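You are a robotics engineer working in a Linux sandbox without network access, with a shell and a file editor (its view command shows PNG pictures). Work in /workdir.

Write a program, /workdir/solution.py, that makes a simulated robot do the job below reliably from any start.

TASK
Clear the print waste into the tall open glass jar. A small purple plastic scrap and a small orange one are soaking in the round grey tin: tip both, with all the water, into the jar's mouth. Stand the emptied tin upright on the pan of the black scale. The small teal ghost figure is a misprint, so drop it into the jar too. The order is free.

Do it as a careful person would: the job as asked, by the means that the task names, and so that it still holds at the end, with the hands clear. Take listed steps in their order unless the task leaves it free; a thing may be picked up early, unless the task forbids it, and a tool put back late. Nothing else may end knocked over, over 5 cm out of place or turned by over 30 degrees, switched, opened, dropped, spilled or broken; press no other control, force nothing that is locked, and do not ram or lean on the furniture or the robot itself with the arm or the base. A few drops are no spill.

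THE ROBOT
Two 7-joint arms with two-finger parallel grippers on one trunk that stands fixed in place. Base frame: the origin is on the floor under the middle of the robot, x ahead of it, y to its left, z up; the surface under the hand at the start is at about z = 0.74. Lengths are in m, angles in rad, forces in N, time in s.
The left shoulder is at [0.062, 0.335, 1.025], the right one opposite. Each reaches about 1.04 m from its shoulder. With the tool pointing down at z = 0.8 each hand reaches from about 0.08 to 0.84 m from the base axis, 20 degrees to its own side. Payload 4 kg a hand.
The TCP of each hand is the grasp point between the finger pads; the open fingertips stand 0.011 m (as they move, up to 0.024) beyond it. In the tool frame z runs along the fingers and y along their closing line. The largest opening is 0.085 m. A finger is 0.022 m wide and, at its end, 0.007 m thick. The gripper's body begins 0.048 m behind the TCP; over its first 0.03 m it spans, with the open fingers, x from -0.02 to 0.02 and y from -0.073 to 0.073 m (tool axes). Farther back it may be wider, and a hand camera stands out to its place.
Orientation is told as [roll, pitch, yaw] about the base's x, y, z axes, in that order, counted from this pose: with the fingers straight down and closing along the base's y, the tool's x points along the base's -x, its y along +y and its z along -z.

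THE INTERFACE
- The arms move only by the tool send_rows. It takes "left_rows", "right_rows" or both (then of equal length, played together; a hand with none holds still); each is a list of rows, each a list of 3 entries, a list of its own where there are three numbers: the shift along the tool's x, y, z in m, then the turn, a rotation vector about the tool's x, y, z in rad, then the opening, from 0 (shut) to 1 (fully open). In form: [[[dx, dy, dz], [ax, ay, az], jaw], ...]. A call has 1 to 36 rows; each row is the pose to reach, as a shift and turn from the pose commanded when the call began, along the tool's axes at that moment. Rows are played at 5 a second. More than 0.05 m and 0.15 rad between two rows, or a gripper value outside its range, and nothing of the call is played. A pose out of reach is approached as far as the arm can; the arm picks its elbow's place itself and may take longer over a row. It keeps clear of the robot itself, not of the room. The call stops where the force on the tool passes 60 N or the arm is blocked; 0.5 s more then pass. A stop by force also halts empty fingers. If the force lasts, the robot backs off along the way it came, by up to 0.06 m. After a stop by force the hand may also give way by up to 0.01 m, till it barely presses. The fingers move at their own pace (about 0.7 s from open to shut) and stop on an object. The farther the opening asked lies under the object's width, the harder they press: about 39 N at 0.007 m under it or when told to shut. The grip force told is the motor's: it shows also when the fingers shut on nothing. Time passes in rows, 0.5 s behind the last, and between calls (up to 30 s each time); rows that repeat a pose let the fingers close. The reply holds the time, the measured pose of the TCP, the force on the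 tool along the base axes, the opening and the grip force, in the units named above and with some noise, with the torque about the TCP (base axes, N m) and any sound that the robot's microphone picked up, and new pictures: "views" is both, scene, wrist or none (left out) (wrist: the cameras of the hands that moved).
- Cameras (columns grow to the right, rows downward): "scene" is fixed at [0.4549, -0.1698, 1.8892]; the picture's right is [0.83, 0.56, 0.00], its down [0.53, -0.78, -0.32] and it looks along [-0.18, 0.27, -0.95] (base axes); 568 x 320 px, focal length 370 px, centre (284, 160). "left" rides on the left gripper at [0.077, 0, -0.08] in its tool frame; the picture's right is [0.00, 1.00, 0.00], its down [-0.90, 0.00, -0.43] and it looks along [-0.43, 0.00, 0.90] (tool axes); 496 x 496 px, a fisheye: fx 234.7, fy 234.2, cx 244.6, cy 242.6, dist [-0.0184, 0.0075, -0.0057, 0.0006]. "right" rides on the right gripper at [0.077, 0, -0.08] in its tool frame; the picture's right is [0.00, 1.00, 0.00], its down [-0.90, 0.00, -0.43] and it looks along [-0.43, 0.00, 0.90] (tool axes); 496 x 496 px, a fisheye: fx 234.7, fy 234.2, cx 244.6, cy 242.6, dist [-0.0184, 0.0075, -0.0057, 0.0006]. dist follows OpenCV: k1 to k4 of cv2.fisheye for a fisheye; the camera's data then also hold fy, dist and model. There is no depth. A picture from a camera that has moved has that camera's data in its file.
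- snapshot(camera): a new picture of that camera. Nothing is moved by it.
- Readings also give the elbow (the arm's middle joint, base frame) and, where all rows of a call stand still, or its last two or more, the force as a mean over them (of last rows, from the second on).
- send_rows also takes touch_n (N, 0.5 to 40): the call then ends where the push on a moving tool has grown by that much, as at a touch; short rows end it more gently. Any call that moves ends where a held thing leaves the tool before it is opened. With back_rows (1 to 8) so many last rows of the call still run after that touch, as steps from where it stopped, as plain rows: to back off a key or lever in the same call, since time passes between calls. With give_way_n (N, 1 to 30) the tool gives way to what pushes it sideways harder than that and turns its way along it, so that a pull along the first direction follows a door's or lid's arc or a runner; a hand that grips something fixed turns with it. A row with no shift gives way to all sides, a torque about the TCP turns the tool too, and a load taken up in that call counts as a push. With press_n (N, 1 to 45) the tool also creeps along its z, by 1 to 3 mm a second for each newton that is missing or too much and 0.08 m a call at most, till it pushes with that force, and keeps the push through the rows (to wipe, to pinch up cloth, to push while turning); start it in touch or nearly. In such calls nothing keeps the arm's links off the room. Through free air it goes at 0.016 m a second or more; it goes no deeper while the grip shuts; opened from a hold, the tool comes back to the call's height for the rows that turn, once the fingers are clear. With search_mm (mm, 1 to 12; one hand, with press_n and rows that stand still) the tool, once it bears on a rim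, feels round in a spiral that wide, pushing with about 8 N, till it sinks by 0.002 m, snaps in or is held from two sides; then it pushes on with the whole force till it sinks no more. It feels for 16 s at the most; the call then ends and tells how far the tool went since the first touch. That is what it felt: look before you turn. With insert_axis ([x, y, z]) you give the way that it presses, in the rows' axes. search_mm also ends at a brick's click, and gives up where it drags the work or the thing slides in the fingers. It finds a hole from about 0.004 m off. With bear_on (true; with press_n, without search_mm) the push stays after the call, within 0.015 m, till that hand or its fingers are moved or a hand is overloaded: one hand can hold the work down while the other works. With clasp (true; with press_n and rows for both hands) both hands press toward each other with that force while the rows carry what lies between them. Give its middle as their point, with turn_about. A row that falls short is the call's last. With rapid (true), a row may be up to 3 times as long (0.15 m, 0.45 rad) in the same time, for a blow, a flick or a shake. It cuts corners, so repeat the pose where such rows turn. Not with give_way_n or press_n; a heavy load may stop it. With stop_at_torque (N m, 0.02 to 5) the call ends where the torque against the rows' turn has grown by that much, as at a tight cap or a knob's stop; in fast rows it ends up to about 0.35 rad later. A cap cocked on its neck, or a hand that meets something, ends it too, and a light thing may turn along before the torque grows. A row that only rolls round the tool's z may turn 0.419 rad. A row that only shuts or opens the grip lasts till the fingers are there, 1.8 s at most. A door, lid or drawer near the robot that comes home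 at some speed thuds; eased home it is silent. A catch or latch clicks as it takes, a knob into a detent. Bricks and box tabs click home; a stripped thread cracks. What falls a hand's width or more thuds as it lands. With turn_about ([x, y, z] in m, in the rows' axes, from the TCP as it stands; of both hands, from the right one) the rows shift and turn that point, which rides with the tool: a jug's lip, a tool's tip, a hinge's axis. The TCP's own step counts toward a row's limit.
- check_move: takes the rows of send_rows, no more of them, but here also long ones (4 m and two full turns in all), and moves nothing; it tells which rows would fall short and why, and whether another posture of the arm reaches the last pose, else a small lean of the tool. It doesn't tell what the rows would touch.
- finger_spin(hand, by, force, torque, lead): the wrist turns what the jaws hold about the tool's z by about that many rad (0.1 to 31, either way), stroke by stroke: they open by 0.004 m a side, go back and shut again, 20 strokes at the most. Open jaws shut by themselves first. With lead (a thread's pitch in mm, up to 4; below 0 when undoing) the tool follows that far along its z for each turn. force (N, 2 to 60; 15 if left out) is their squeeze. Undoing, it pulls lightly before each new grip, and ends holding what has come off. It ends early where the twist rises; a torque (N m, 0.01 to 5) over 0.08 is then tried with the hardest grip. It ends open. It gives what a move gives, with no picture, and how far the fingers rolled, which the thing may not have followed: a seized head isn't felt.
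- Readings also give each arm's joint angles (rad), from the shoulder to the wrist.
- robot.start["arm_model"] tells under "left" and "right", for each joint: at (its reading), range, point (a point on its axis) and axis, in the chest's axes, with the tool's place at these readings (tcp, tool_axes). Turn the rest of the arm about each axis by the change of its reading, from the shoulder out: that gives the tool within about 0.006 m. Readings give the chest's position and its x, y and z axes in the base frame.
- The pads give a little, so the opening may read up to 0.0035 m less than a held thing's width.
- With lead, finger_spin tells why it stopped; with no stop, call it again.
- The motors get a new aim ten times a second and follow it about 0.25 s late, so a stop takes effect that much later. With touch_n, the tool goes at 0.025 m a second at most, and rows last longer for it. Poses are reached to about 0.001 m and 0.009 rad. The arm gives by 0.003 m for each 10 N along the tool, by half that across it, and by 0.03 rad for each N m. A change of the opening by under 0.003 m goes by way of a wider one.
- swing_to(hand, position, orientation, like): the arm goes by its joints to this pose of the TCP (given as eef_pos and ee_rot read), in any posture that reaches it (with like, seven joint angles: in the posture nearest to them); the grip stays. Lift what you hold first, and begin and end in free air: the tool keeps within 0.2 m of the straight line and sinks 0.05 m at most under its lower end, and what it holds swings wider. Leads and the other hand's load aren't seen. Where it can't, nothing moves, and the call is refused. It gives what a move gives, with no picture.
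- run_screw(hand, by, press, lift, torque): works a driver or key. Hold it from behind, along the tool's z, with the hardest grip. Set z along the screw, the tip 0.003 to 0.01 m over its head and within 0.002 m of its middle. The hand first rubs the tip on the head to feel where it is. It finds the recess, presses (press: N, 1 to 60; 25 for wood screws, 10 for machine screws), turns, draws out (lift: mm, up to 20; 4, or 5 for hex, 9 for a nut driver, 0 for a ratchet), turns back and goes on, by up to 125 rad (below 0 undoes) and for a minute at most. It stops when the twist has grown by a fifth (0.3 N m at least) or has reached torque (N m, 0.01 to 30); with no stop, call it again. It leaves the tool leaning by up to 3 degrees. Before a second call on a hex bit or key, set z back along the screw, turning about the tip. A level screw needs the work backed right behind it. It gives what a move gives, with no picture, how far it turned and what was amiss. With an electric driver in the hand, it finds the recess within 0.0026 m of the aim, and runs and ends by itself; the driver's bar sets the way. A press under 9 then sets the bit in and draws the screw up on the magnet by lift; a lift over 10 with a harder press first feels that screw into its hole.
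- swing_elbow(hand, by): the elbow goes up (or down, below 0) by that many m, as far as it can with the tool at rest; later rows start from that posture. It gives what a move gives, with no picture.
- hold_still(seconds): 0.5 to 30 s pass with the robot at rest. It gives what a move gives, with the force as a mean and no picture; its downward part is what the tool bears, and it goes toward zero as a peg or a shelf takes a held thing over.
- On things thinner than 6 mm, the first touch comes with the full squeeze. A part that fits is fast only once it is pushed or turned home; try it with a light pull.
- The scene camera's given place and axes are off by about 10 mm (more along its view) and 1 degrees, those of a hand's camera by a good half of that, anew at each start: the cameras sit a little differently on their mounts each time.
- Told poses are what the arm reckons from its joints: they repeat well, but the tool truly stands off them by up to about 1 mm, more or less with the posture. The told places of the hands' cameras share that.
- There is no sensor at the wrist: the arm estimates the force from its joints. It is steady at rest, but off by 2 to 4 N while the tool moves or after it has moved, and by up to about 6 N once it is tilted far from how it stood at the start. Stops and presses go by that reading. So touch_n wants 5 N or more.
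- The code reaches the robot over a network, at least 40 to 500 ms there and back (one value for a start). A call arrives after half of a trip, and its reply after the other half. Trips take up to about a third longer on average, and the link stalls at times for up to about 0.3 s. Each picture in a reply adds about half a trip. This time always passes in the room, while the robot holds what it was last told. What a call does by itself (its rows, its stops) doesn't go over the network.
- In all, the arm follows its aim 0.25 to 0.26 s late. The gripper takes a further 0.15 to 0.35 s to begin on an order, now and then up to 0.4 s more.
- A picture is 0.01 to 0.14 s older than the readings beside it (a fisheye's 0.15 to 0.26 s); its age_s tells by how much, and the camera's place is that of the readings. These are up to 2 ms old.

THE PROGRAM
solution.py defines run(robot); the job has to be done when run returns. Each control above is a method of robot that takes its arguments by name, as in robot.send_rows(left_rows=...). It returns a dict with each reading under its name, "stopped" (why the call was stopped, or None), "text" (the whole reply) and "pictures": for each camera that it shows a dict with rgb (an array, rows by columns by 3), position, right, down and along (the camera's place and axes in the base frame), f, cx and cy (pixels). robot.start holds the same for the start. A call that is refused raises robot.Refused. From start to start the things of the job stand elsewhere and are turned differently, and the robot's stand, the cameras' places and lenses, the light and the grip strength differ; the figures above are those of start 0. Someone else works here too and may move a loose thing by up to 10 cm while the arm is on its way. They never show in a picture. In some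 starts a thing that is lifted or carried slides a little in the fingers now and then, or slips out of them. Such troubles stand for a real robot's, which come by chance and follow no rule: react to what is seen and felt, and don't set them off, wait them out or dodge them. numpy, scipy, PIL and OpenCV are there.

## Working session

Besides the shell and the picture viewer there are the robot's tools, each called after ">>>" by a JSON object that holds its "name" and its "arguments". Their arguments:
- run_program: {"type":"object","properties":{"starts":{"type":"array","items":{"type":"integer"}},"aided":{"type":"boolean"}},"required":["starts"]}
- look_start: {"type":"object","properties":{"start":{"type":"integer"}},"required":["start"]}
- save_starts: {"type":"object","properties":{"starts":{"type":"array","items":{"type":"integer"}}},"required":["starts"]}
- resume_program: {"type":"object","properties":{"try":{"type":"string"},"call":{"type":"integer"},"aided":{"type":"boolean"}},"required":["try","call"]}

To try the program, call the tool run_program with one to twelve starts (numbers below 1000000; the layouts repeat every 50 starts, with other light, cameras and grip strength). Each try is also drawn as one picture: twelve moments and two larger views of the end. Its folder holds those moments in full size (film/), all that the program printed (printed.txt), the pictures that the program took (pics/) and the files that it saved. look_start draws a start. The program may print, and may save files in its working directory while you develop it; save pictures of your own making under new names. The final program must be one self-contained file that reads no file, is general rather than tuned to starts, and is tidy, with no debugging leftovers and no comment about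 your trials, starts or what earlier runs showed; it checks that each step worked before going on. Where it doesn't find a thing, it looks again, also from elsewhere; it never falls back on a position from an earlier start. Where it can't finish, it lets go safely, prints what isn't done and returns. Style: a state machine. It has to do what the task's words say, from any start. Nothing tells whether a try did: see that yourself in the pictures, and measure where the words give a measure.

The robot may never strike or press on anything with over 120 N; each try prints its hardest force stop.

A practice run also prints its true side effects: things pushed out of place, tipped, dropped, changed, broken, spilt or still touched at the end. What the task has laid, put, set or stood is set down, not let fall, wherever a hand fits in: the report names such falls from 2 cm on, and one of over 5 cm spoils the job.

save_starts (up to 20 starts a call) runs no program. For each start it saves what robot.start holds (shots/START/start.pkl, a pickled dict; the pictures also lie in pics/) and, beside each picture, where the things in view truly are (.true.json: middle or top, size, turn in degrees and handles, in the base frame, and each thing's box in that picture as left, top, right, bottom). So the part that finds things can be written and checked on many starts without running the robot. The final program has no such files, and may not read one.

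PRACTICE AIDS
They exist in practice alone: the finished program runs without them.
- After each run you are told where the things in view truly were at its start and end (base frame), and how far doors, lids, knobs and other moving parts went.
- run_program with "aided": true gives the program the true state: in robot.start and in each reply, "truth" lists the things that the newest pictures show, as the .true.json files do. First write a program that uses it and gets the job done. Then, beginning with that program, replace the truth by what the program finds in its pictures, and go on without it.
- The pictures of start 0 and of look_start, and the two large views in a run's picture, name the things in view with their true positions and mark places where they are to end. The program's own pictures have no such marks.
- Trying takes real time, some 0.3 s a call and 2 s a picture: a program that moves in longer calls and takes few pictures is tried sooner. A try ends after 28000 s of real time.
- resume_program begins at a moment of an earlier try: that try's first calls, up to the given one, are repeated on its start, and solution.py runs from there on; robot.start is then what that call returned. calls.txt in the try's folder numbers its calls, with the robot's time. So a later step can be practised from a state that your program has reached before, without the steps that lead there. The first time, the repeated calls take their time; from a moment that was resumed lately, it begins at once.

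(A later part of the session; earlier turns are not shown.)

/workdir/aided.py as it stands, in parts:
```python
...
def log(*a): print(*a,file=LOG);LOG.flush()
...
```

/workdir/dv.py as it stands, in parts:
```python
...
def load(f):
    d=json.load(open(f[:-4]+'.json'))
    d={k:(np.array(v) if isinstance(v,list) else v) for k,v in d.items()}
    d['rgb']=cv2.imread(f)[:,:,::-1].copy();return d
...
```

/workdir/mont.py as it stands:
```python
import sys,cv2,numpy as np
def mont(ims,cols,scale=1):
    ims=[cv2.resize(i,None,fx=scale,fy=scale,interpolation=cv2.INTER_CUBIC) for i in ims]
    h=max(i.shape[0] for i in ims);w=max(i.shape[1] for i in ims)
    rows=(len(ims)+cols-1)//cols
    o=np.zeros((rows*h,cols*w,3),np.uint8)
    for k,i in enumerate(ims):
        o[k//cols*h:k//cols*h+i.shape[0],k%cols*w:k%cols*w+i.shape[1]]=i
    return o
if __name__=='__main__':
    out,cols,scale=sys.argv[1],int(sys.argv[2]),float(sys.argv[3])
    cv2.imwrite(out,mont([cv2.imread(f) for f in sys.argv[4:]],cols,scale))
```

```bash
cd /workdir; mkdir -p src; cat > src/a_head.py <<'E'
"""Clear the print waste into the glass jar and stand the emptied tin on the scale.

The job is a state machine (class Job). All places come from the hand cameras,
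whose mounts are first calibrated against the things on the table.
A pose is the array [x, y, z, heading, lean]: the hand's camera side faces the
heading, and the fingers lean from straight down toward it.
"""
import itertools

import cv2
import numpy as np
from scipy import ndimage
from scipy.optimize import least_squares
from scipy.spatial import cKDTree
from scipy.spatial.transform import Rotation

TABLE_Z = 0.74
WORK_AREA = (0.18, 0.76, -0.62, 0.44)  # x from, x to, y from, y to
TABLE_AREA = (0.18, 1.02, -0.70, 0.80)
JAR_RADIUS, JAR_HEIGHT = 0.050, 0.164
TIN_RADIUS, TIN_HEIGHT = 0.037, 0.050
GHOST_RADIUS, GHOST_HEIGHT = 0.020, 0.058
SCALE_LENGTH, SCALE_WIDTH, SCALE_HEIGHT = 0.220, 0.170, 0.018
PAN_OFFSET = 0.018  # from the scale's middle, away from its display
RIM_Z = TABLE_Z + JAR_HEIGHT
PAN_Z = TABLE_Z + SCALE_HEIGHT


def unit(angle):
    """Level unit vector(s) at the given bearing(s)."""
    return np.stack([np.cos(angle), np.sin(angle)], -1)


def bearing(vector):
    return np.arctan2(vector[..., 1], vector[..., 0])


def wrap(angle):
    return (angle + np.pi) % (2 * np.pi) - np.pi


def apart(a, b):
    """Level distance between two places."""
    return float(np.hypot(a[0] - b[0], a[1] - b[1]))


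def around(place, reach):
    return place[0] - reach, place[0] + reach, place[1] - reach, place[1] + reach


def at_height(xy, z):
    xy = np.asarray(xy, float)
    return np.concatenate([xy, np.broadcast_to(z, xy.shape[:-1])[..., None]], -1)


def grid(area, step):
    xs = np.arange(area[0], area[1] + step / 2, step)
    ys = np.arange(area[2], area[3] + step / 2, step)
    return np.stack(np.meshgrid(xs, ys, indexing="ij"), -1)


E
cat > src/b_cam.py <<'E'
# ---------------------------------------------------------------- cameras

class View:
    """A picture from a hand's fisheye camera, with its geometry."""

    def __init__(self, picture, side, tool, opening, mount):
        self.side = side
        self.rgb = np.ascontiguousarray(picture["rgb"], np.uint8)
        self.focal = np.array([picture["f"], picture["fy"]])
        self.centre = np.array([picture["cx"], picture["cy"]])
        self.dist = np.asarray(picture["dist"], float)
        self.told_place = np.asarray(picture["position"], float)
        self.told_axes = np.column_stack([picture[k] for k in ("right", "down", "along")])
        self.tool = tool
        self.remount(mount)
        rows, cols = np.indices(self.rgb.shape[:2])
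        off_centre = np.hypot(cols - self.centre[0], rows - self.centre[1])
        self.free = (off_centre < 0.49 * len(self.rgb)) & ~self.gripper_mask(opening)

    def remount(self, mount):
        """Apply a correction of the mount: a shift and a turn in the camera's axes."""
        self.place = self.told_place + self.told_axes @ mount[:3]
        self.axes = self.told_axes @ Rotation.from_rotvec(mount[3:]).as_matrix()

    def bend(self, angle):
        return angle * np.polyval(np.r_[self.dist[::-1], 1.0], angle ** 2)

    def project(self, points):
        local = (points - self.place) @ self.axes
        radius = np.hypot(local[..., 0], local[..., 1]) + 1e-12
        gain = self.bend(np.minimum(np.arctan2(radius, local[..., 2]), 1.6)) / radius
        return self.centre + self.focal * local[..., :2] * gain[..., None]

    def local_rays(self, pixels):
        flat = (pixels - self.centre) / self.focal
        bent = np.linalg.norm(flat, axis=-1, keepdims=True) + 1e-12
        angles = np.linspace(0.0, 1.6, 200)
        angle = np.interp(bent, self.bend(angles), angles)
        return np.concatenate([flat / bent * np.sin(angle), np.cos(angle)], -1)

    def on_level(self, pixels, z):
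        """Where the rays of these pixels meet the level z."""
        rays = self.local_rays(pixels) @ self.axes.T
        length = (z - self.place[2]) / np.minimum(rays[..., 2:], -1e-3)
        return self.place[:2] + rays[..., :2] * length

    def sample(self, image, points):
        """Values of an image at the projections of a 2-D array of points."""
        pixels = self.project(points).astype(np.float32)
        return cv2.remap(image.astype(np.float32), pixels[..., 0], pixels[..., 1], cv2.INTER_LINEAR)

    def gripper_mask(self, opening):
        """The part of the picture that the hand's own gripper may cover."""
        half = opening / 2
        parts = [((-0.075, 0.075, -0.09), (-0.045, 0.045, -0.043))]
        for s in (-1, 1):
            pad = (s * (half - 0.005), s * (half + 0.016))
            joint = (s * (half - 0.007), s * (half + 0.036), -0.012)
            parts += [((*pad, 0.036 - 0.4 * half), (*pad, -0.02)), (joint, (0.0, s * 0.075, -0.08))]
        mask = np.zeros(self.rgb.shape[:2], np.uint8)
        tcp, axes = self.tool
        for part in parts:
            corners = np.array([(x, y, z) for *ys, z in part for y in ys for x in (-0.018, 0.02)])
            share = np.linspace(0, 1, 6)[:, None, None, None]
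            points = (corners[:, None] * share + corners[None] * (1 - share)).reshape(-1, 3)
            outline = cv2.convexHull(self.project(tcp + points @ axes.T).astype(np.int32))
            cv2.fillConvexPoly(mask, outline, 1)
        return mask > 0


def match_features(views):
    """Pairs of rays (view, view, rays, rays) that meet at the same marks on the table."""
    step = 0.0015
    cells = at_height(grid(TABLE_AREA, step), TABLE_Z)
    sift = cv2.SIFT_create(1500, contrastThreshold=0.03, enable_precise_upscale=True)
    found = []
    for view in views:
        plan = view.sample(cv2.cvtColor(view.rgb, cv2.COLOR_RGB2GRAY), cells).astype(np.uint8)
        usable = view.sample(ndimage.binary_erosion(view.free, iterations=6), cells) > 0.99
        marks, looks = sift.detectAndCompute(plan, usable.astype(np.uint8))
        if len(marks) > 10:
            places = cells[0, 0, :2] + step * np.array([mark.pt[::-1] for mark in marks])
            rays = view.local_rays(view.project(at_height(places, TABLE_Z)))
            found.append((view, places, rays, looks))
    pairs = []
    for (a, places_a, rays_a, looks_a), (b, places_b, rays_b, looks_b) in itertools.combinations(found, 2):
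        kept = [(m.queryIdx, m.trainIdx) for m, other in cv2.BFMatcher().knnMatch(looks_a, looks_b, k=2)
                if m.distance < 0.75 * other.distance
                and apart(places_a[m.queryIdx], places_b[m.trainIdx]) < 0.06]
        if len(kept) >= 6:
            i, j = np.array(kept).T
            pairs.append((a, b, rays_a[i], rays_b[j]))
    return pairs


def calibrate(views):
    """Mount corrections that make matched rays meet, for the hands that have enough of them."""
    pairs = match_features(views)
    if not pairs:
        return {}
    spread = np.tile([0.005] * 3 + [0.01] * 3, 2)

    def mounts(x):
        return dict(zip(("left", "right"), (x * spread).reshape(2, 6)))

    def misses(x):
        """By what angle each pair of rays misses, and how far over the table it meets."""
        for view in views:
            view.remount(mounts(x)[view.side])
        angles, heights = [], []
        for a, b, rays_a, rays_b in pairs:
            u, v, base = rays_a @ a.axes.T, rays_b @ b.axes.T, b.place - a.place
            normal = np.cross(u, v)
            lever = np.hypot(np.linalg.norm(np.cross(base, u), axis=1), np.linalg.norm(np.cross(base, v), axis=1))
            angles.append(normal @ base / (lever + 1e-9))
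            length = np.sum(np.cross(base, v) * normal, 1) / (np.sum(normal ** 2, 1) + 1e-12)
            heights.append(a.place[2] + length * u[:, 2] - TABLE_Z)
        return np.concatenate(angles), np.concatenate(heights)

    def residuals(x):
        return np.r_[misses(x)[0] / 0.0015, 0.3 * x]

    x = least_squares(residuals, np.zeros(12), loss="soft_l1").x
    x = least_squares(residuals, x, loss="cauchy").x
    good = np.abs(misses(x)[0]) < 0.003
    calibrate.dbg = misses(x)
    sides = np.concatenate([[(a.side, b.side)] * len(rays) for a, b, rays, _ in pairs])
    return {side: mount for side, mount in mounts(x).items() if np.sum(good & (sides == side).any(1)) >= 80}


E
cat > dd.py <<'E'
import pickle,glob,os,time,sys
for f in sorted(glob.glob('/workdir/src/[a-d]_*.py')): exec(compile(open(f).read(),f,'exec'))
from mont import mont
R0=np.diag([-1.,1.,-1.])
def mk(d,mount=np.zeros(6)):
    s=d.get('side','right');r=d['r']
    return View(d['pic'],s,(np.array(r[s+'_eef_pos']),Rotation.from_euler('xyz',r[s+'_ee_rot']).as_matrix()@R0),r[s+'_opening'],mount)
def run_data(path):
    D=pickle.load(open(path+'/data.pkl','rb'))
    c='/workdir/v/mount_'+os.path.basename(path)+'.pkl'
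    if not os.path.exists(c):
        pickle.dump(calibrate([mk(d) for d in D if d['tag'] in('start','s1','s2','s3','survey')]),open(c,'wb'))
    m=pickle.load(open(c,'rb'))
    for d in D: d['v']=mk(d,m.get(d.get('side','right'),np.zeros(6)))
    return D
E
cat > t1.py <<'E'
from dd import *
np.set_printoptions(precision=1,suppress=True,linewidth=200)
for p in sorted(glob.glob('runs/006*')):
    D=pickle.load(open(p+'/data.pkl','rb'))
    t=time.time();m=calibrate([mk(d) for d in D[:4]]);a,h=calibrate.dbg;g=np.abs(a)<0.003
    o=f"{p[9:]} n={len(a)} good={g.sum()} mad={np.median(np.abs(a))*1e3:.2f} h={np.percentile(h[g],[10,25,50])*1e3} {time.time()-t:.1f}s {m.get('right',0)*1e3}"
    m2=calibrate([mk(d) for d in D if d['tag'] in('start','s1','s2','s3','gtop','jtop','ttop','sup','jend','snear')][:11])
    print(o,'diff',(m2.get('right',0)-m.get('right',0))*1e3)
E
python3 t1.py
```

```text
start0 n=222 good=173 mad=1.08 h=[1.8 4.5 9. ] 0.8s [ -0.2  10.3  -8.2   3.8 -15.    4.5] diff [0. 0. 0. 0. 0. 0.]
start1 n=138 good=107 mad=0.78 h=[1.  2.4 4.1] 0.7s [ 6.4  3.9 -3.4 -1.4  7.8  4.9] diff [0. 0. 0. 0. 0. 0.]
start11 n=234 good=173 mad=1.08 h=[-1.7  2.1  7.1] 0.9s [ 6.9  3.3 -4.7  3.1 -5.9  0.5] diff [-0.2 -0.9  1.4 -0.8  0.5  1.2]
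start13 n=131 good=99 mad=1.26 h=[-1.1  0.6  3.7] 0.8s [ -1.9  -0.8  -1.  -14.3  -1.1  10. ] diff [-0.8  0.8  0.7  1.8  1.   0.2]
start15 n=129 good=96 mad=1.25 h=[0.2 2.5 7.1] 0.8s [ 1.5 -2.6  7.8 -6.2 -2.9 12.6] diff [-0.3  0.3 -1.6 -0.4 -0.1 -2.5]
start2 n=219 good=163 mad=0.91 h=[ 3.6  5.6 11.2] 0.8s [ 4.8  4.6 -4.4 -1.5  5.5  0.9] diff [ 0.2 -0.7  0.8 -0.9 -0.1 -0.2]
start3 n=130 good=91 mad=1.04 h=[-5.7 -3.5  0.4] 1.0s [ 0.7 -4.5  2.8 -3.5  2.1 10.1] diff [-1.   0.5 -1.9 -0.9  1.6 -1.7]
start5 n=119 good=102 mad=0.70 h=[ 1.2  2.8 12. ] 0.8s [ 5.6  0.8  2.6 14.3 -7.8  7.2] diff [ 0.  -0.8  1.  -1.1  0.2 -0.9]
start6 n=225 good=182 mad=0.93 h=[0.3 1.9 5.5] 0.9s [ 0.9  4.7 -4.8 -1.8  3.8  3.1] diff [-0.4  0.2  0.1  0.4  0.7  0.1]
start7 n=78 good=56 mad=0.90 h=[-7.9  5.1 12.3] 0.6s 0.0 diff 0.0
start8 n=165 good=125 mad=1.05 h=[-2.3  0.4  3.3] 0.8s [  1.3   6.7  -0.6   2.9 -14.6  -0.3] diff [-1.  -1.9  6.7  0.6  1.   0.8]
start9 n=191 good=155 mad=1.04 h=[ 0.3  3.3 10. ] 0.8s [  0.4   4.    0.9  -5.1   0.6 -10.1] diff [ 0.6 -0.4  4.8  2.5 -1.   3.7]
```

```bash
cd /workdir; cat > t2.py <<'E'
from dd import *
ims=[]
for n in (2,3,5,9,11,13):
    D=run_data(f'runs/006_start{n}')
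    for d in D:
        if d['tag'] in('start','s1','s2','s3','gjar','gover','jtop','tlift','tover'):
            v=d['v'];j=np.array(d['truth']['jar']['centre'])
            g=at_height(grid(around(j,0.09),0.001),RIM_Z)
            im=v.sample(v.rgb[:,:,::-1],g).astype(np.uint8)
            f=v.sample(v.free,g)<0.5
            im[f,2]=np.minimum(255,im[f,2].astype(int)+50)
            cv2.putText(im,d['tag'],(2,12),0,0.45,(255,0,0));ims.append(im)
cv2.imwrite('v/a.png',mont(ims,9))
E
python3 t2.py
```

```text
(no output)
```

View /workdir/v/a.png

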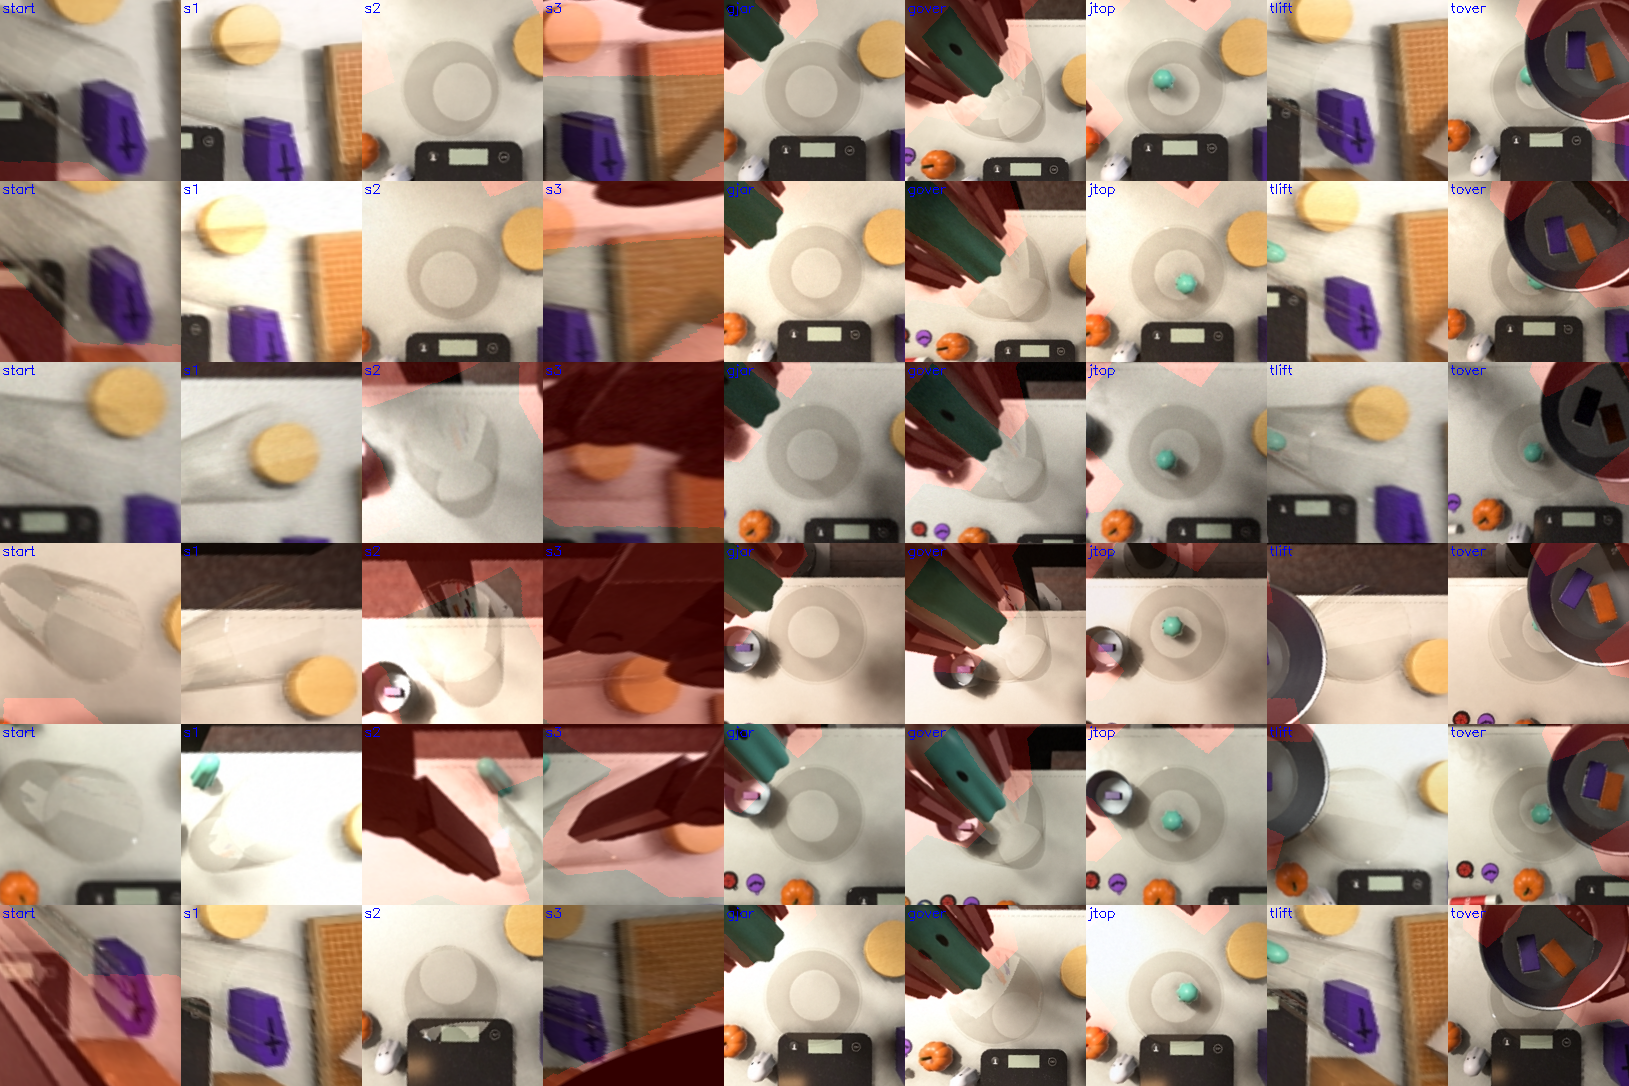

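```bash
cd /workdir; python3 - <<'E'
s=open('src/b_cam.py').read()
a=s.index('def match_features');b=s.index('def calibrate')
s=s[:a]+'''def match_features(views):
    """Pairs of rays (view, view, rays, rays) that meet at the same marks on the table."""
    step = 0.002
    cells = at_height(grid(TABLE_AREA, step), TABLE_Z)
    plans = []
    for view in views:
        plan = view.sample(view.light, cells)
        plan -= cv2.GaussianBlur(plan, (0, 0), 8)
        plan /= np.sqrt(cv2.GaussianBlur(plan ** 2, (0, 0), 8) + 0.01)
        usable = view.sample(view.free, cells) > 0.99
        usable &= np.linalg.norm(cells[..., :2] - view.place[:2], axis=-1) < 1.3 * (view.place[2] - TABLE_Z)
        usable = ndimage.binary_erosion(usable, iterations=8)
        plans.append((view, np.clip(128 + 50 * plan, 0, 255).astype(np.uint8), usable))
    pairs = []
    for (a, plan_a, usable_a), (b, plan_b, usable_b) in itertools.combinations(plans, 2):
        marks = cv2.goodFeaturesToTrack(plan_a, 300, 0.08, 5, mask=(usable_a & usable_b).astype(np.uint8), blockSize=5)
        if marks is None:
            continue
        moved, found, error = cv2.calcOpticalFlowPyrLK(plan_a, plan_b, marks, None, winSize=(13, 13), maxLevel=3)
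        back = cv2.calcOpticalFlowPyrLK(plan_b, plan_a, moved, None, winSize=(13, 13), maxLevel=3)[0]
        kept = ((found == 1) & (error < 9) & (np.linalg.norm(back - marks, axis=-1) < 0.3)).ravel()
        if kept.sum() >= 5:
            rays = [view.local_rays(view.project(at_height(cells[0, 0, :2] + step * spots[kept, 0, ::-1], TABLE_Z)))
                    for view, spots in ((a, marks), (b, moved))]
            pairs.append((a, b, *rays))
    return pairs


'''+s[b:]
s=s.replace('''        return np.r_[misses(x)[0] / 0.0015, 0.3 * x]
''','''        angles, heights = misses(x)
        return np.r_[angles / 0.001, (heights[flat] - 0.002) / 0.003, 0.3 * x]
''').replace('def residuals(x):','def residuals(x, flat):')
s=s.replace('''np.zeros(12), loss="soft_l1").x
    x = least_squares(residuals, x, loss="cauchy").x
''','''np.zeros(12), loss="soft_l1", args=([],)).x
    for band in (0.008, 0.004):
        flat = np.abs(misses(x)[1] - 0.002) < band
        x = least_squares(residuals, x, loss="cauchy", args=(flat,)).x
''')
s=s.replace('''        self.tool = tool
''','''        self.tool = tool
        self.smooth = cv2.GaussianBlur(self.rgb.astype(np.float32), (0, 0), 0.8)
        self.light = np.log(self.smooth.mean(-1) + 12.0)
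''')
open('src/b_cam.py','w').write(s)
E
python3 t1.py
```

```text
start0 n=130 good=128 mad=0.47 h=[0.9 1.7 3.2] 0.6s [ -0.7  11.4  -5.6   7.7 -13.6   7.2] diff [-0.2  0.1  0.1  0.3  0.4  0.3]
start1 n=99 good=97 mad=0.44 h=[0.6 1.9 3. ] 0.5s [ 5.9  3.5 -2.7 -1.8  8.8  3.9] diff [0. 0. 0. 0. 0. 0.]
start11 n=141 good=140 mad=0.51 h=[0.1 1.3 3.7] 0.5s [ 6.8  3.2 -4.   3.7 -5.6  1. ] diff [-0.1 -1.6 -0.3 -3.7  0.2 -0.9]
start13 n=47 good=46 mad=0.45 h=[0.5 1.6 2.2] 0.4s 0.0 diff [ -2.7  -0.2  -1.9 -13.2   0.1   8.5]
start15 n=51 good=50 mad=0.39 h=[-0.2  0.4  1.9] 0.5s 0.0 diff [-1.3 -3.5  7.8 -7.1  1.2 12.5]
start2 n=106 good=105 mad=0.52 h=[2.  3.6 7.7] 0.5s [ 5.   4.4 -3.  -0.9  5.   0.9] diff [ 0.2 -0.7  0.5 -1.3 -0.4 -0.8]
start3 n=75 good=71 mad=0.85 h=[-1.   0.3  1.7] 0.5s 0.0 diff [-0.8 -4.9 -1.1 -6.9  4.9  8.5]
start5 n=152 good=143 mad=0.66 h=[0.5 1.7 3.3] 0.4s [ 5.1  1.   4.  15.4 -6.7  7.9] diff [ 0.3 -1.1 -0.7 -2.8 -0.8 -1.6]
start6 n=129 good=124 mad=0.61 h=[-1.9  0.2  2.5] 0.5s [ 2.   3.6 -4.8 -3.4  1.6  2.5] diff [-0.7  1.  -0.   1.7  1.2  0.2]
start7 n=31 good=30 mad=0.59 h=[-1.   2.   8.5] 0.4s 0.0 diff 0.0
start8 n=89 good=84 mad=0.45 h=[-0.4  1.   2. ] 0.5s [  1.7   6.   -2.3   0.9 -15.5  -2.2] diff [-1.1  0.1  1.1  0.4  1.8 -1.5]
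start9 n=97 good=95 mad=0.73 h=[-0.6  1.1  2.5] 0.4s [ 2.4  2.7  1.8 -6.8 -2.6 -8.8] diff [-2.   0.4  2.6  2.4  3.7  3.1]
```

```bash
cd /workdir; cat > t3.py <<'E'
from dd import *
import json
np.set_printoptions(precision=2,suppress=True,linewidth=200)
# colour statistics in the start pictures: log(r/g), log(b/g), brightness, relative to the table
out={}
for i in range(35):
    s=pickle.load(open(f'shots/{i}/start.pkl','rb'))
    T={t['name']:t for c in('scene','left','right') for t in json.load(open(f'shots/{i}/pics/000_{c}.true.json'))['things']}
    pan=np.array(T['postal scale pan']['top']);o=pan-[0.668,0.2,0.758]
    for side in('left','right'):
        v=mk(dict(pic=s['pictures'][side],r=s,side=side))
        g=at_height(grid(WORK_AREA,0.01),TABLE_Z);c=v.sample(v.smooth,g)[v.sample(v.free,g)>0.9];b=c.mean(1);w=np.median(c[b>0.6*np.percentile(b,90)],0)
        out.setdefault('white',[]).append([np.log(w[0]/w[1]),np.log(w[2]/w[1]),w.mean()])
        for n,p in dict(ghost=np.array(T['small ghost figurine']['centre'])+[0,0,0.005],glue=o+[0.77,0.03,0.824],skull=o+[0.81,0.169,0.77],pan=pan-[0.02,0,0],disp=o+[0.566,0.2,0.758],scrap=np.array(T['scrap tin']['centre']),water=np.array(T['scrap tin']['centre'])+[0.018,0,-0.005]).items():
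            if v.sample(v.free,p[None,None])[0,0]>0.9:
                c=(v.sample(v.smooth,p[None,None])[0,0]+8)/(w+8)
                out.setdefault(n,[]).append([np.log(c[0]/c[1]),np.log(c[2]/c[1]),c.mean()])
for n,x in out.items(): print(n,len(x),*np.percentile(x,[0,10,50,90,100],axis=0).T)
E
python3 t3.py
```

```text
white 70 [-0.05 -0.01  0.02  0.05  0.08] [-0.12 -0.09 -0.06 -0.02 -0.  ] [187.03 212.1  236.88 250.76 254.24]
ghost 68 [-0.56 -0.47 -0.35 -0.14 -0.03] [-0.13 -0.1  -0.04  0.02  0.05] [0.44 0.57 0.86 0.98 1.05]
glue 44 [-1.05 -0.97 -0.83 -0.57 -0.32] [-0.26 -0.13 -0.05 -0.02 -0.01] [0.4  0.43 0.51 0.56 0.59]
skull 34 [-0.63 -0.58 -0.49 -0.42 -0.3 ] [-0.74 -0.68 -0.55 -0.48 -0.35] [0.26 0.36 0.47 0.54 0.58]
pan 39 [0.05 0.09 0.14 0.18 0.21] [-0.17 -0.1  -0.07 -0.01  0.03] [0.14 0.15 0.19 0.24 0.27]
disp 48 [-0.08 -0.06 -0.02  0.04  0.14] [-0.16 -0.13 -0.09 -0.07 -0.05] [0.2  0.42 0.64 0.75 0.81]
scrap 70 [-0.03  0.02  0.21  0.38  0.48] [0.01 0.11 0.51 0.83 0.91] [0.3  0.35 0.45 0.56 0.69]
water 70 [-0.05 -0.03  0.    0.05  0.07] [-0.05 -0.02  0.03  0.05  0.24] [0.35 0.43 0.49 0.57 0.7 ]
```

```bash
cd /workdir; python3 - <<'E'
s=open('src/b_cam.py').read()
s=s.replace('error < 9','error < 12').replace('< 1.3 * (view.place[2]','< 1.6 * (view.place[2]').replace('>= 80}','>= 50}')
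s=s.replace('''        self.smooth = cv2.GaussianBlur(self.rgb.astype(np.float32), (0, 0), 0.8)
        self.light = np.log(self.smooth.mean(-1) + 12.0)
''','')
s=s.replace('''~self.gripper_mask(opening)
''','''~self.gripper_mask(opening)

        smooth = cv2.GaussianBlur(self.rgb.astype(np.float32), (0, 0), 0.8) + 10.0
        self.light = np.log(smooth.mean(-1))
        red, blue = np.log(smooth[..., 0] / smooth[..., 1]), np.log(smooth[..., 2] / smooth[..., 1])
        shade = self.light - np.percentile(self.light[self.free], 90)
        self.grey = (np.abs(red - 0.05) < 0.17) & (blue > -0.3) & (blue < 0.25)
        self.bare = self.grey & (shade > -0.7)
        self.black = (shade < -0.9) & (np.abs(red - 0.1) < 0.25) & (np.abs(blue + 0.05) < 0.3)
        self.teal = (red < -0.16) & (blue > 0.5 * red - 0.1) & (blue < 0.1)
        self.purple = (red > 0.08) & (blue > 0.42)
        self.orange = (red > 0.5) & (blue < -0.15)
''')
open('src/b_cam.py','w').write(s)
E
cat > src/c_see.py <<'E'
# ---------------------------------------------------------------- finding things

def across_edge(view, image, points, normals, gap):
    """An image's values just inside and just outside of edge points."""
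    shift = at_height(normals * gap, 0.0)
    return view.sample(image, points - shift), view.sample(image, points + shift)


def silhouette(view, centres, radius, height):
    """Outline points, outward normals and weights of upright cylinders on the table."""
    offset = view.place[:2] - centres[:, None]
    distance = np.linalg.norm(offset, axis=-1)
    normals = np.broadcast_to(unit(np.linspace(0, 2 * np.pi, 48, endpoint=False)), (len(centres), 48, 2))
    levels = np.where(np.sum(offset * normals, -1) > radius, 0.0, height)
    tangent = np.arccos(radius / np.maximum(distance, radius))
    normals = np.concatenate([normals, unit(bearing(offset) + tangent * np.repeat([-1, 1], 8))], 1)
    levels = np.hstack([levels, np.tile(np.linspace(0.06, 0.94, 8) * height, (len(centres), 2))])
    side_weight = np.clip((distance - radius) / radius * height / (view.place[2] - TABLE_Z), 0, 1)
    weights = np.hstack([np.ones((len(centres), 48)), np.repeat(side_weight, 16, 1)])
    return at_height(centres[:, None] + radius * normals, TABLE_Z + levels), normals, weights


def jar_evidence(view, centres, gap):
    """Glass dims the table behind it a little: from its outline inward, up to its floor."""
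    layers = np.dstack([view.light, view.bare & view.free])

    def dimming(points, normals):
        inner, outer = across_edge(view, layers, points, normals, gap)
        step = outer[..., 0] - inner[..., 0]
        seen = (inner[..., 1] * outer[..., 1] > 0.9) & (np.abs(step) < 0.3)
        return np.clip(step / 0.035, -1, 1) * seen, seen

    points, normals, weights = silhouette(view, centres, JAR_RADIUS, JAR_HEIGHT)
    wall, wall_seen = dimming(points, normals)
    floor_points = at_height(centres[:, None] + 0.94 * JAR_RADIUS * normals[:, :48:2], TABLE_Z + 0.005)
    share = (view.place[2] - RIM_Z) / (view.place[2] - TABLE_Z)
    at_mouth = view.place[:2] + share * (floor_points[..., :2] - view.place[:2])
    in_mouth = np.linalg.norm(at_mouth - centres[:, None], axis=-1) < 0.9 * JAR_RADIUS
    floor, floor_seen = dimming(floor_points, -normals[:, :48:2])
    return (np.sum(wall * weights, 1) + np.sum(floor * in_mouth, 1),
            np.sum(wall_seen * weights, 1) + np.sum(floor_seen * in_mouth, 1))


def tin_evidence(view, centres, gap):
    """The tin is grey and much darker than the table around it."""
    points, normals, weights = silhouette(view, centres, TIN_RADIUS, TIN_HEIGHT)
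    inner, outer = across_edge(view, np.dstack([view.light, view.free, view.grey]), points, normals, gap)
    weights = weights * (inner[..., 1] * outer[..., 1] > 0.9)
    darker = np.tanh((outer[..., 0] - inner[..., 0]) / 0.5) * (0.5 + 0.5 * inner[..., 2])
    return np.sum(darker * weights, 1), np.sum(weights, 1)


def find_round(views, evidence, area):
    """The place in the area that the evidence speaks for most, and how strongly (0 to 1)."""
    def scores(centres, gap):
        support, seen = np.sum([evidence(view, centres, gap) for view in views], 0)
        return support / (seen + 10 * len(views))

    cells = grid(area, 0.005)
    parts = np.array_split(cells.reshape(-1, 2), 1 + cells.size // 10000)
    rough = np.concatenate([scores(part, 0.004) for part in parts]).reshape(cells.shape[:2])
    peaks = rough == ndimage.maximum_filter(rough, 5)
    near = np.concatenate([grid(around(peak, 0.005), 0.0005).reshape(-1, 2)
                           for peak in cells[peaks][np.argsort(-rough[peaks])[:5]]])
    fine = (scores(near, 0.0015) + scores(near, 0.003)) / 2
    return near[np.argmax(fine)], float(fine.max())


def find_ghost(views, area):
    """Where several views agree on a teal thing of the ghost's bulk and height, or None."""
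    cells = grid(area, 0.004)

    def teal_share(shift, height):
        layers = [view.sample(np.dstack([view.teal & view.free, view.free]), at_height(cells + shift, TABLE_Z + height))
                  for view in views]
        teal, seen = np.moveaxis(np.sum(layers, 0), -1, 0)
        return teal / np.maximum(seen, 2.0)

    bulk = np.mean([teal_share(0.013 * unit(a), 0.02) for a in np.arange(6) * np.pi / 3], 0)
    too_tall = ndimage.maximum_filter(teal_share(0.0, GHOST_HEIGHT + 0.028), 13) > 0.9
    score = ndimage.gaussian_filter(bulk, 1.0) * ~too_tall
    find_ghost.dbg = score, cells
    return cells.reshape(-1, 2)[np.argmax(score)] if score.max() > 0.55 else None


def measure_ghost(view, near, reach):
    """Place, bearing of the long axis and slenderness of the ghost-sized teal patch nearest to a place."""
    step = 0.001
    cells = grid(around(near, reach + 0.05), step)
    patch = view.sample(view.teal, at_height(cells, TABLE_Z + 0.024)) > 0.5
    labels, count = ndimage.label(ndimage.binary_opening(ndimage.binary_closing(patch, iterations=2), iterations=2))
    found = []
    for label in range(1, count + 1):
        shape = cv2.moments(cv2.convexHull(np.argwhere(labels == label).astype(np.int32)))
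        if 0.0006 < shape["m00"] * step ** 2 < 0.005:
            place = cells[0, 0] + step * np.array([shape["m10"], shape["m01"]]) / shape["m00"]
            sizes, axes = np.linalg.eigh([[shape["mu20"], shape["mu11"]], [shape["mu11"], shape["mu02"]]])
            if apart(place, near) < reach:
                found.append((place, float(bearing(axes[:, 1])), float(np.sqrt(sizes[1] / sizes[0]))))
    return min(found, key=lambda ghost: apart(ghost[0], near), default=None)


def find_pan(views, area):
    """The middle of the pan of the black slab that has the scale's size and a display, or None."""
    half = np.array([SCALE_LENGTH, SCALE_WIDTH]) / 2
    along = np.linspace(-0.8, 0.8, 7)
    border = np.array([p for a in along for p in ((a, -1), (a, 1), (-1, a), (1, a))])
    outward = np.trunc(border)
    inside = grid((-0.05, 0.08, -0.06, 0.06), 0.03).reshape(-1, 2)
    display = grid((-0.09, -0.08, -0.015, 0.015), 0.01).reshape(-1, 2)
    step = 0.002
    cells = grid(np.add(area, [-0.16, 0.16, -0.16, 0.16]), step)
    layers = [view.sample(np.dstack([view.black & view.free, view.free]), at_height(cells, PAN_Z)) for view in views]
    black, seen = np.moveaxis(np.sum(layers, 0), -1, 0)
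    black = (black + 0.05) / (seen + 0.1)

    def best_fit(centres, turns, gap):
        fits = []
        for turn in turns:
            axes = np.array([unit(turn), unit(turn + np.pi / 2)])
            share = []
            for spots in (border * half - gap * outward, border * half + gap * outward, inside, display):
                index = np.rint((centres[:, None] + spots @ axes - cells[0, 0]) / step).astype(int)
                index = np.clip(index, 0, np.array(black.shape) - 1)
                share.append(black[index[..., 0], index[..., 1]].mean(1))
            score = (share[0] - share[1]) * share[2] * (1 - 0.5 * share[3])
            fits.append((score.max(), turn, centres[np.argmax(score)]))
        return max(fits, key=lambda fit: fit[0])

    _, turn, centre = best_fit(grid(area, 0.01).reshape(-1, 2), np.radians(np.arange(0, 360, 10)), 0.012)
    score, turn, centre = best_fit(grid(around(centre, 0.014), step).reshape(-1, 2),
                                   turn + np.radians(np.arange(-8, 9)), 0.004)
    find_pan.dbg = score
    return centre + PAN_OFFSET * unit(turn) if score > 0.45 else None


E
rm v/mount_*; cat > t4.py <<'E'
from dd import *
np.set_printoptions(precision=1,suppress=True,linewidth=200)
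def e(p,t): return 'None' if p is None else '%.1f'%(1000*apart(p,t))
for p in sorted(glob.glob('runs/006*')):
    D=run_data(p);V=[d['v'] for d in D[:4]];T=D[min(3,len(D)-1)]['truth'];t=time.time()
    j,sj=find_round(V,jar_evidence,WORK_AREA);ti,st=find_round(V,tin_evidence,WORK_AREA);g=find_ghost(V,TABLE_AREA);pn=find_pan(V,TABLE_AREA)
    sc,ce=find_ghost.dbg;far=np.linalg.norm(ce-T['ghost']['centre'][:2],axis=-1)>0.05
    o=f"{p[14:]}: J {e(j,T['jar']['centre'])}/{sj:.2f} T {e(ti,T['tin']['centre'])}/{st:.2f} G {e(g,T['ghost']['centre'])}/{sc.max():.2f}/{sc[far].max():.2f} P {e(pn,T['pan']['top'])}/{find_pan.dbg:.2f} {time.time()-t:.0f}s |"
    for d in D[4:]:
        T=d['truth'];v=d['v'];tag=d['tag']
        if tag in('gjar','gover','jtop','tover','pour45','jend'):
            c=T['jar']['centre'];j,s=find_round([v],jar_evidence,around(np.add(c,0.0123),0.13));o+=f" {tag} {e(j,c)}/{s:.2f}"
        if tag in('ttop','tpre','tat'):
            c=T['tin']['centre'];j,s=find_round([v],tin_evidence,around(np.add(c,0.0123),0.13));o+=f" {tag} {e(j,c)}/{s:.2f}"
        if tag in('gtop','gpre','gat') and T['ghost']['centre'][2]>0:
            c=T['ghost']['centre'];m=measure_ghost(v,c,0.13);o+=f" {tag} {e(m[0],c)}/{m[2]:.2f}" if m else f' {tag} None'
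        if tag in('sfar','snear','sup'):
            c=T['pan']['top'];m=find_pan([v],around(c,0.14));o+=f" {tag} {e(m,c)}/{find_pan.dbg:.2f}"
    print(o)
E
python3 t4.py
```

```text
0: J 2.1/0.51 T 2.2/0.39 G 2.2/0.72/0.54 P 6.0/0.60 5s | gtop 4.1/1.03 gpre 10.3/2.06 gat 35.0/2.99 gjar 1.8/0.71
1: J 0.5/0.68 T 0.0/0.29 G 19.9/0.57/0.52 P 0.0/0.55 5s | gtop 0.3/1.05 gpre 7.7/2.25 gat None gjar 70.5/0.68
11: J 2.5/0.57 T 0.5/0.37 G 9.1/0.86/0.50 P 1.7/0.64 4s | gtop 2.3/1.07 gpre 3.6/1.54 gat 10.2/2.09 gjar 2.0/0.85 gover 1.9/0.74 jtop 2.9/0.84 ttop 0.4/0.62 tpre 1.0/0.51 tat 1.7/0.48 tover 1.8/0.74 pour45 0.8/0.83 sfar 1.7/0.66 snear None/0.30 sup None/0.29 jend 1.5/0.74
13: J 1.1/0.67 T 1.5/0.40 G 5.8/0.74/0.48 P 2.0/0.55 4s | gtop 3.3/1.06 gpre 16.4/1.13 gat 4.2/1.50 gjar 4.0/0.81 gover 1.2/0.69 jtop 3.7/0.79 ttop 3.2/0.60 tpre 3.3/0.48 tat 3.3/0.46 tover 2.4/0.67
15: J 1.0/0.68 T 1.0/0.39 G 1.4/0.88/0.46 P 0.0/0.65 5s | gtop 1.0/1.01 gpre 7.1/1.65 gat 25.1/2.33 gjar 0.7/0.80 gover 2.3/0.66 jtop 1.8/0.71 ttop 1.4/0.56 tpre 0.8/0.50 tat 7.5/0.43 tover 0.9/0.82 pour45 0.4/0.81
2: J 1.1/0.67 T 3.0/0.38 G None/0.48/0.48 P 0.0/0.65 5s | gtop 2.9/1.03 gpre 7.0/1.67 gat 7.8/1.74 gjar 2.8/0.72 gover 2.3/0.69 jtop 2.1/0.75 ttop 3.5/0.59 tpre 2.4/0.53 tat 5.9/0.39 tover 1.8/0.75 pour45 1.8/0.75
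3: J 2.9/0.70 T 2.1/0.35 G 4.5/0.85/0.53 P 2.8/0.72 4s | gtop 1.5/1.04 gpre 4.3/1.67 gat 10.7/1.53 gjar 2.6/0.70 gover 2.9/0.63 jtop 0.4/0.71 ttop 1.9/0.55 tpre 1.5/0.41 tat 9.3/0.38 tover 2.8/0.71
5: J 1.0/0.65 T 0.0/0.33 G None/0.51/0.51 P 2.0/0.56 5s | gtop 2.7/1.04 gpre 9.3/1.82 gtop 2.1/1.04 gpre 5.1/1.72 gat 16.4/2.46 gjar 2.1/0.85 gover 2.7/0.65 jtop 0.8/0.84 ttop 2.1/0.53 tpre 1.4/0.47 tat 5.8/0.37 tover 174.4/0.55 pour45 1.8/0.73 sfar 2.0/0.68 snear None/0.26 sup None/0.41 jend 177.0/0.64
6: J 2.5/0.64 T 0.0/0.38 G 2.0/0.84/0.42 P 2.3/0.67 4s | gtop 0.4/1.02 gpre 2.2/1.65 gat 9.4/2.13 gjar 1.8/0.80 gover 1.8/0.63 jtop 1.3/0.82 ttop 1.7/0.59 tpre 1.4/0.54 tat 1.7/0.56 tover 2.6/0.79 pour45 1.9/0.83 sfar 0.0/0.75 snear None/0.28 sup None/0.31 jend 1.1/0.65
7: J 4.9/0.62 T 5.1/0.38 G None/0.50/0.50 P 6.6/0.64 4s |
8: J 1.1/0.71 T 0.5/0.36 G 4.5/0.93/0.48 P 1.7/0.66 4s | gtop 2.7/1.04 gpre 4.7/1.66 gat 4.3/1.74 gjar 0.8/0.83 gover 1.8/0.62 jtop 1.3/0.85
9: J 3.2/0.64 T 2.0/0.31 G 2.2/0.84/0.46 P 2.3/0.64 4s | gtop 1.8/1.05 gpre 11.8/1.15 gat None gjar 2.3/0.77 gover 0.4/0.64 jtop 2.4/0.83 ttop 1.2/0.57 tpre 1.8/0.48 tat 2.5/0.54 tover 1.5/0.80 pour45 1.8/0.84 sfar 1.7/0.76 snear None/0.20 sup None/0.36 jend 71.0/0.47
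```

```bash
cd /workdir; grep -E "^(gtop|gpre|gup)" runs/006_start5/log.txt | cut -c1-150; cat > t5.py <<'E'
from dd import *
ims=[]
for n in (1,2,5,9,13):
    D=run_data(f'runs/006_start{n}')
    for d in D[:7]:
        v=d['v'];j=np.array(d['truth']['ghost']['centre'])
        g=at_height(grid(around(j,0.05),0.001),0.765)
        im=v.sample(v.rgb[:,:,::-1],g).astype(np.uint8)
        m=np.dstack([v.sample(v.teal,g)]*2+[1-v.sample(v.free,g)])*200
        ims.append(np.hstack([im,m.astype(np.uint8)]))
a=mont(ims,7)
ims=[]
for n,t in((5,'tover'),(5,'jend'),(9,'jend'),(9,'sout')):
    ims+=[d['v'].rgb[:,:,::-1] for d in run_data(f'runs/006_start{n}') if d['tag']==t]
cv2.imwrite('v/a.png',mont([a,mont(ims,4,0.71)],1)[:860])
E
python3 t5.py
```

```text
gtop 17.2    0.0851 0.0 [0.7, 0.2, 0.8, 2.0, -0.2, 1.1, 0.2] 
gpre 19.3    0.0683 0.0 [0.5, 0.6, 0.7, 1.9, -0.5, 0.8, 0.5]  ghost ((0.447, -0.384, 0.769), 0)
gup 21.1    0.0683 0.1 [0.6, 0.4, 0.8, 1.7, -0.3, 1.1, 0.3]  ghost ((0.445, -0.39, 0.769), 0)
gtop 22.8    0.0683 0.0 [0.6, 0.1, 0.9, 2.0, -0.1, 1.0, 0.2] 
gpre 24.8    0.0683 0.1 [0.4, 0.6, 0.7, 2.0, -0.5, 0.8, 0.5] 
```

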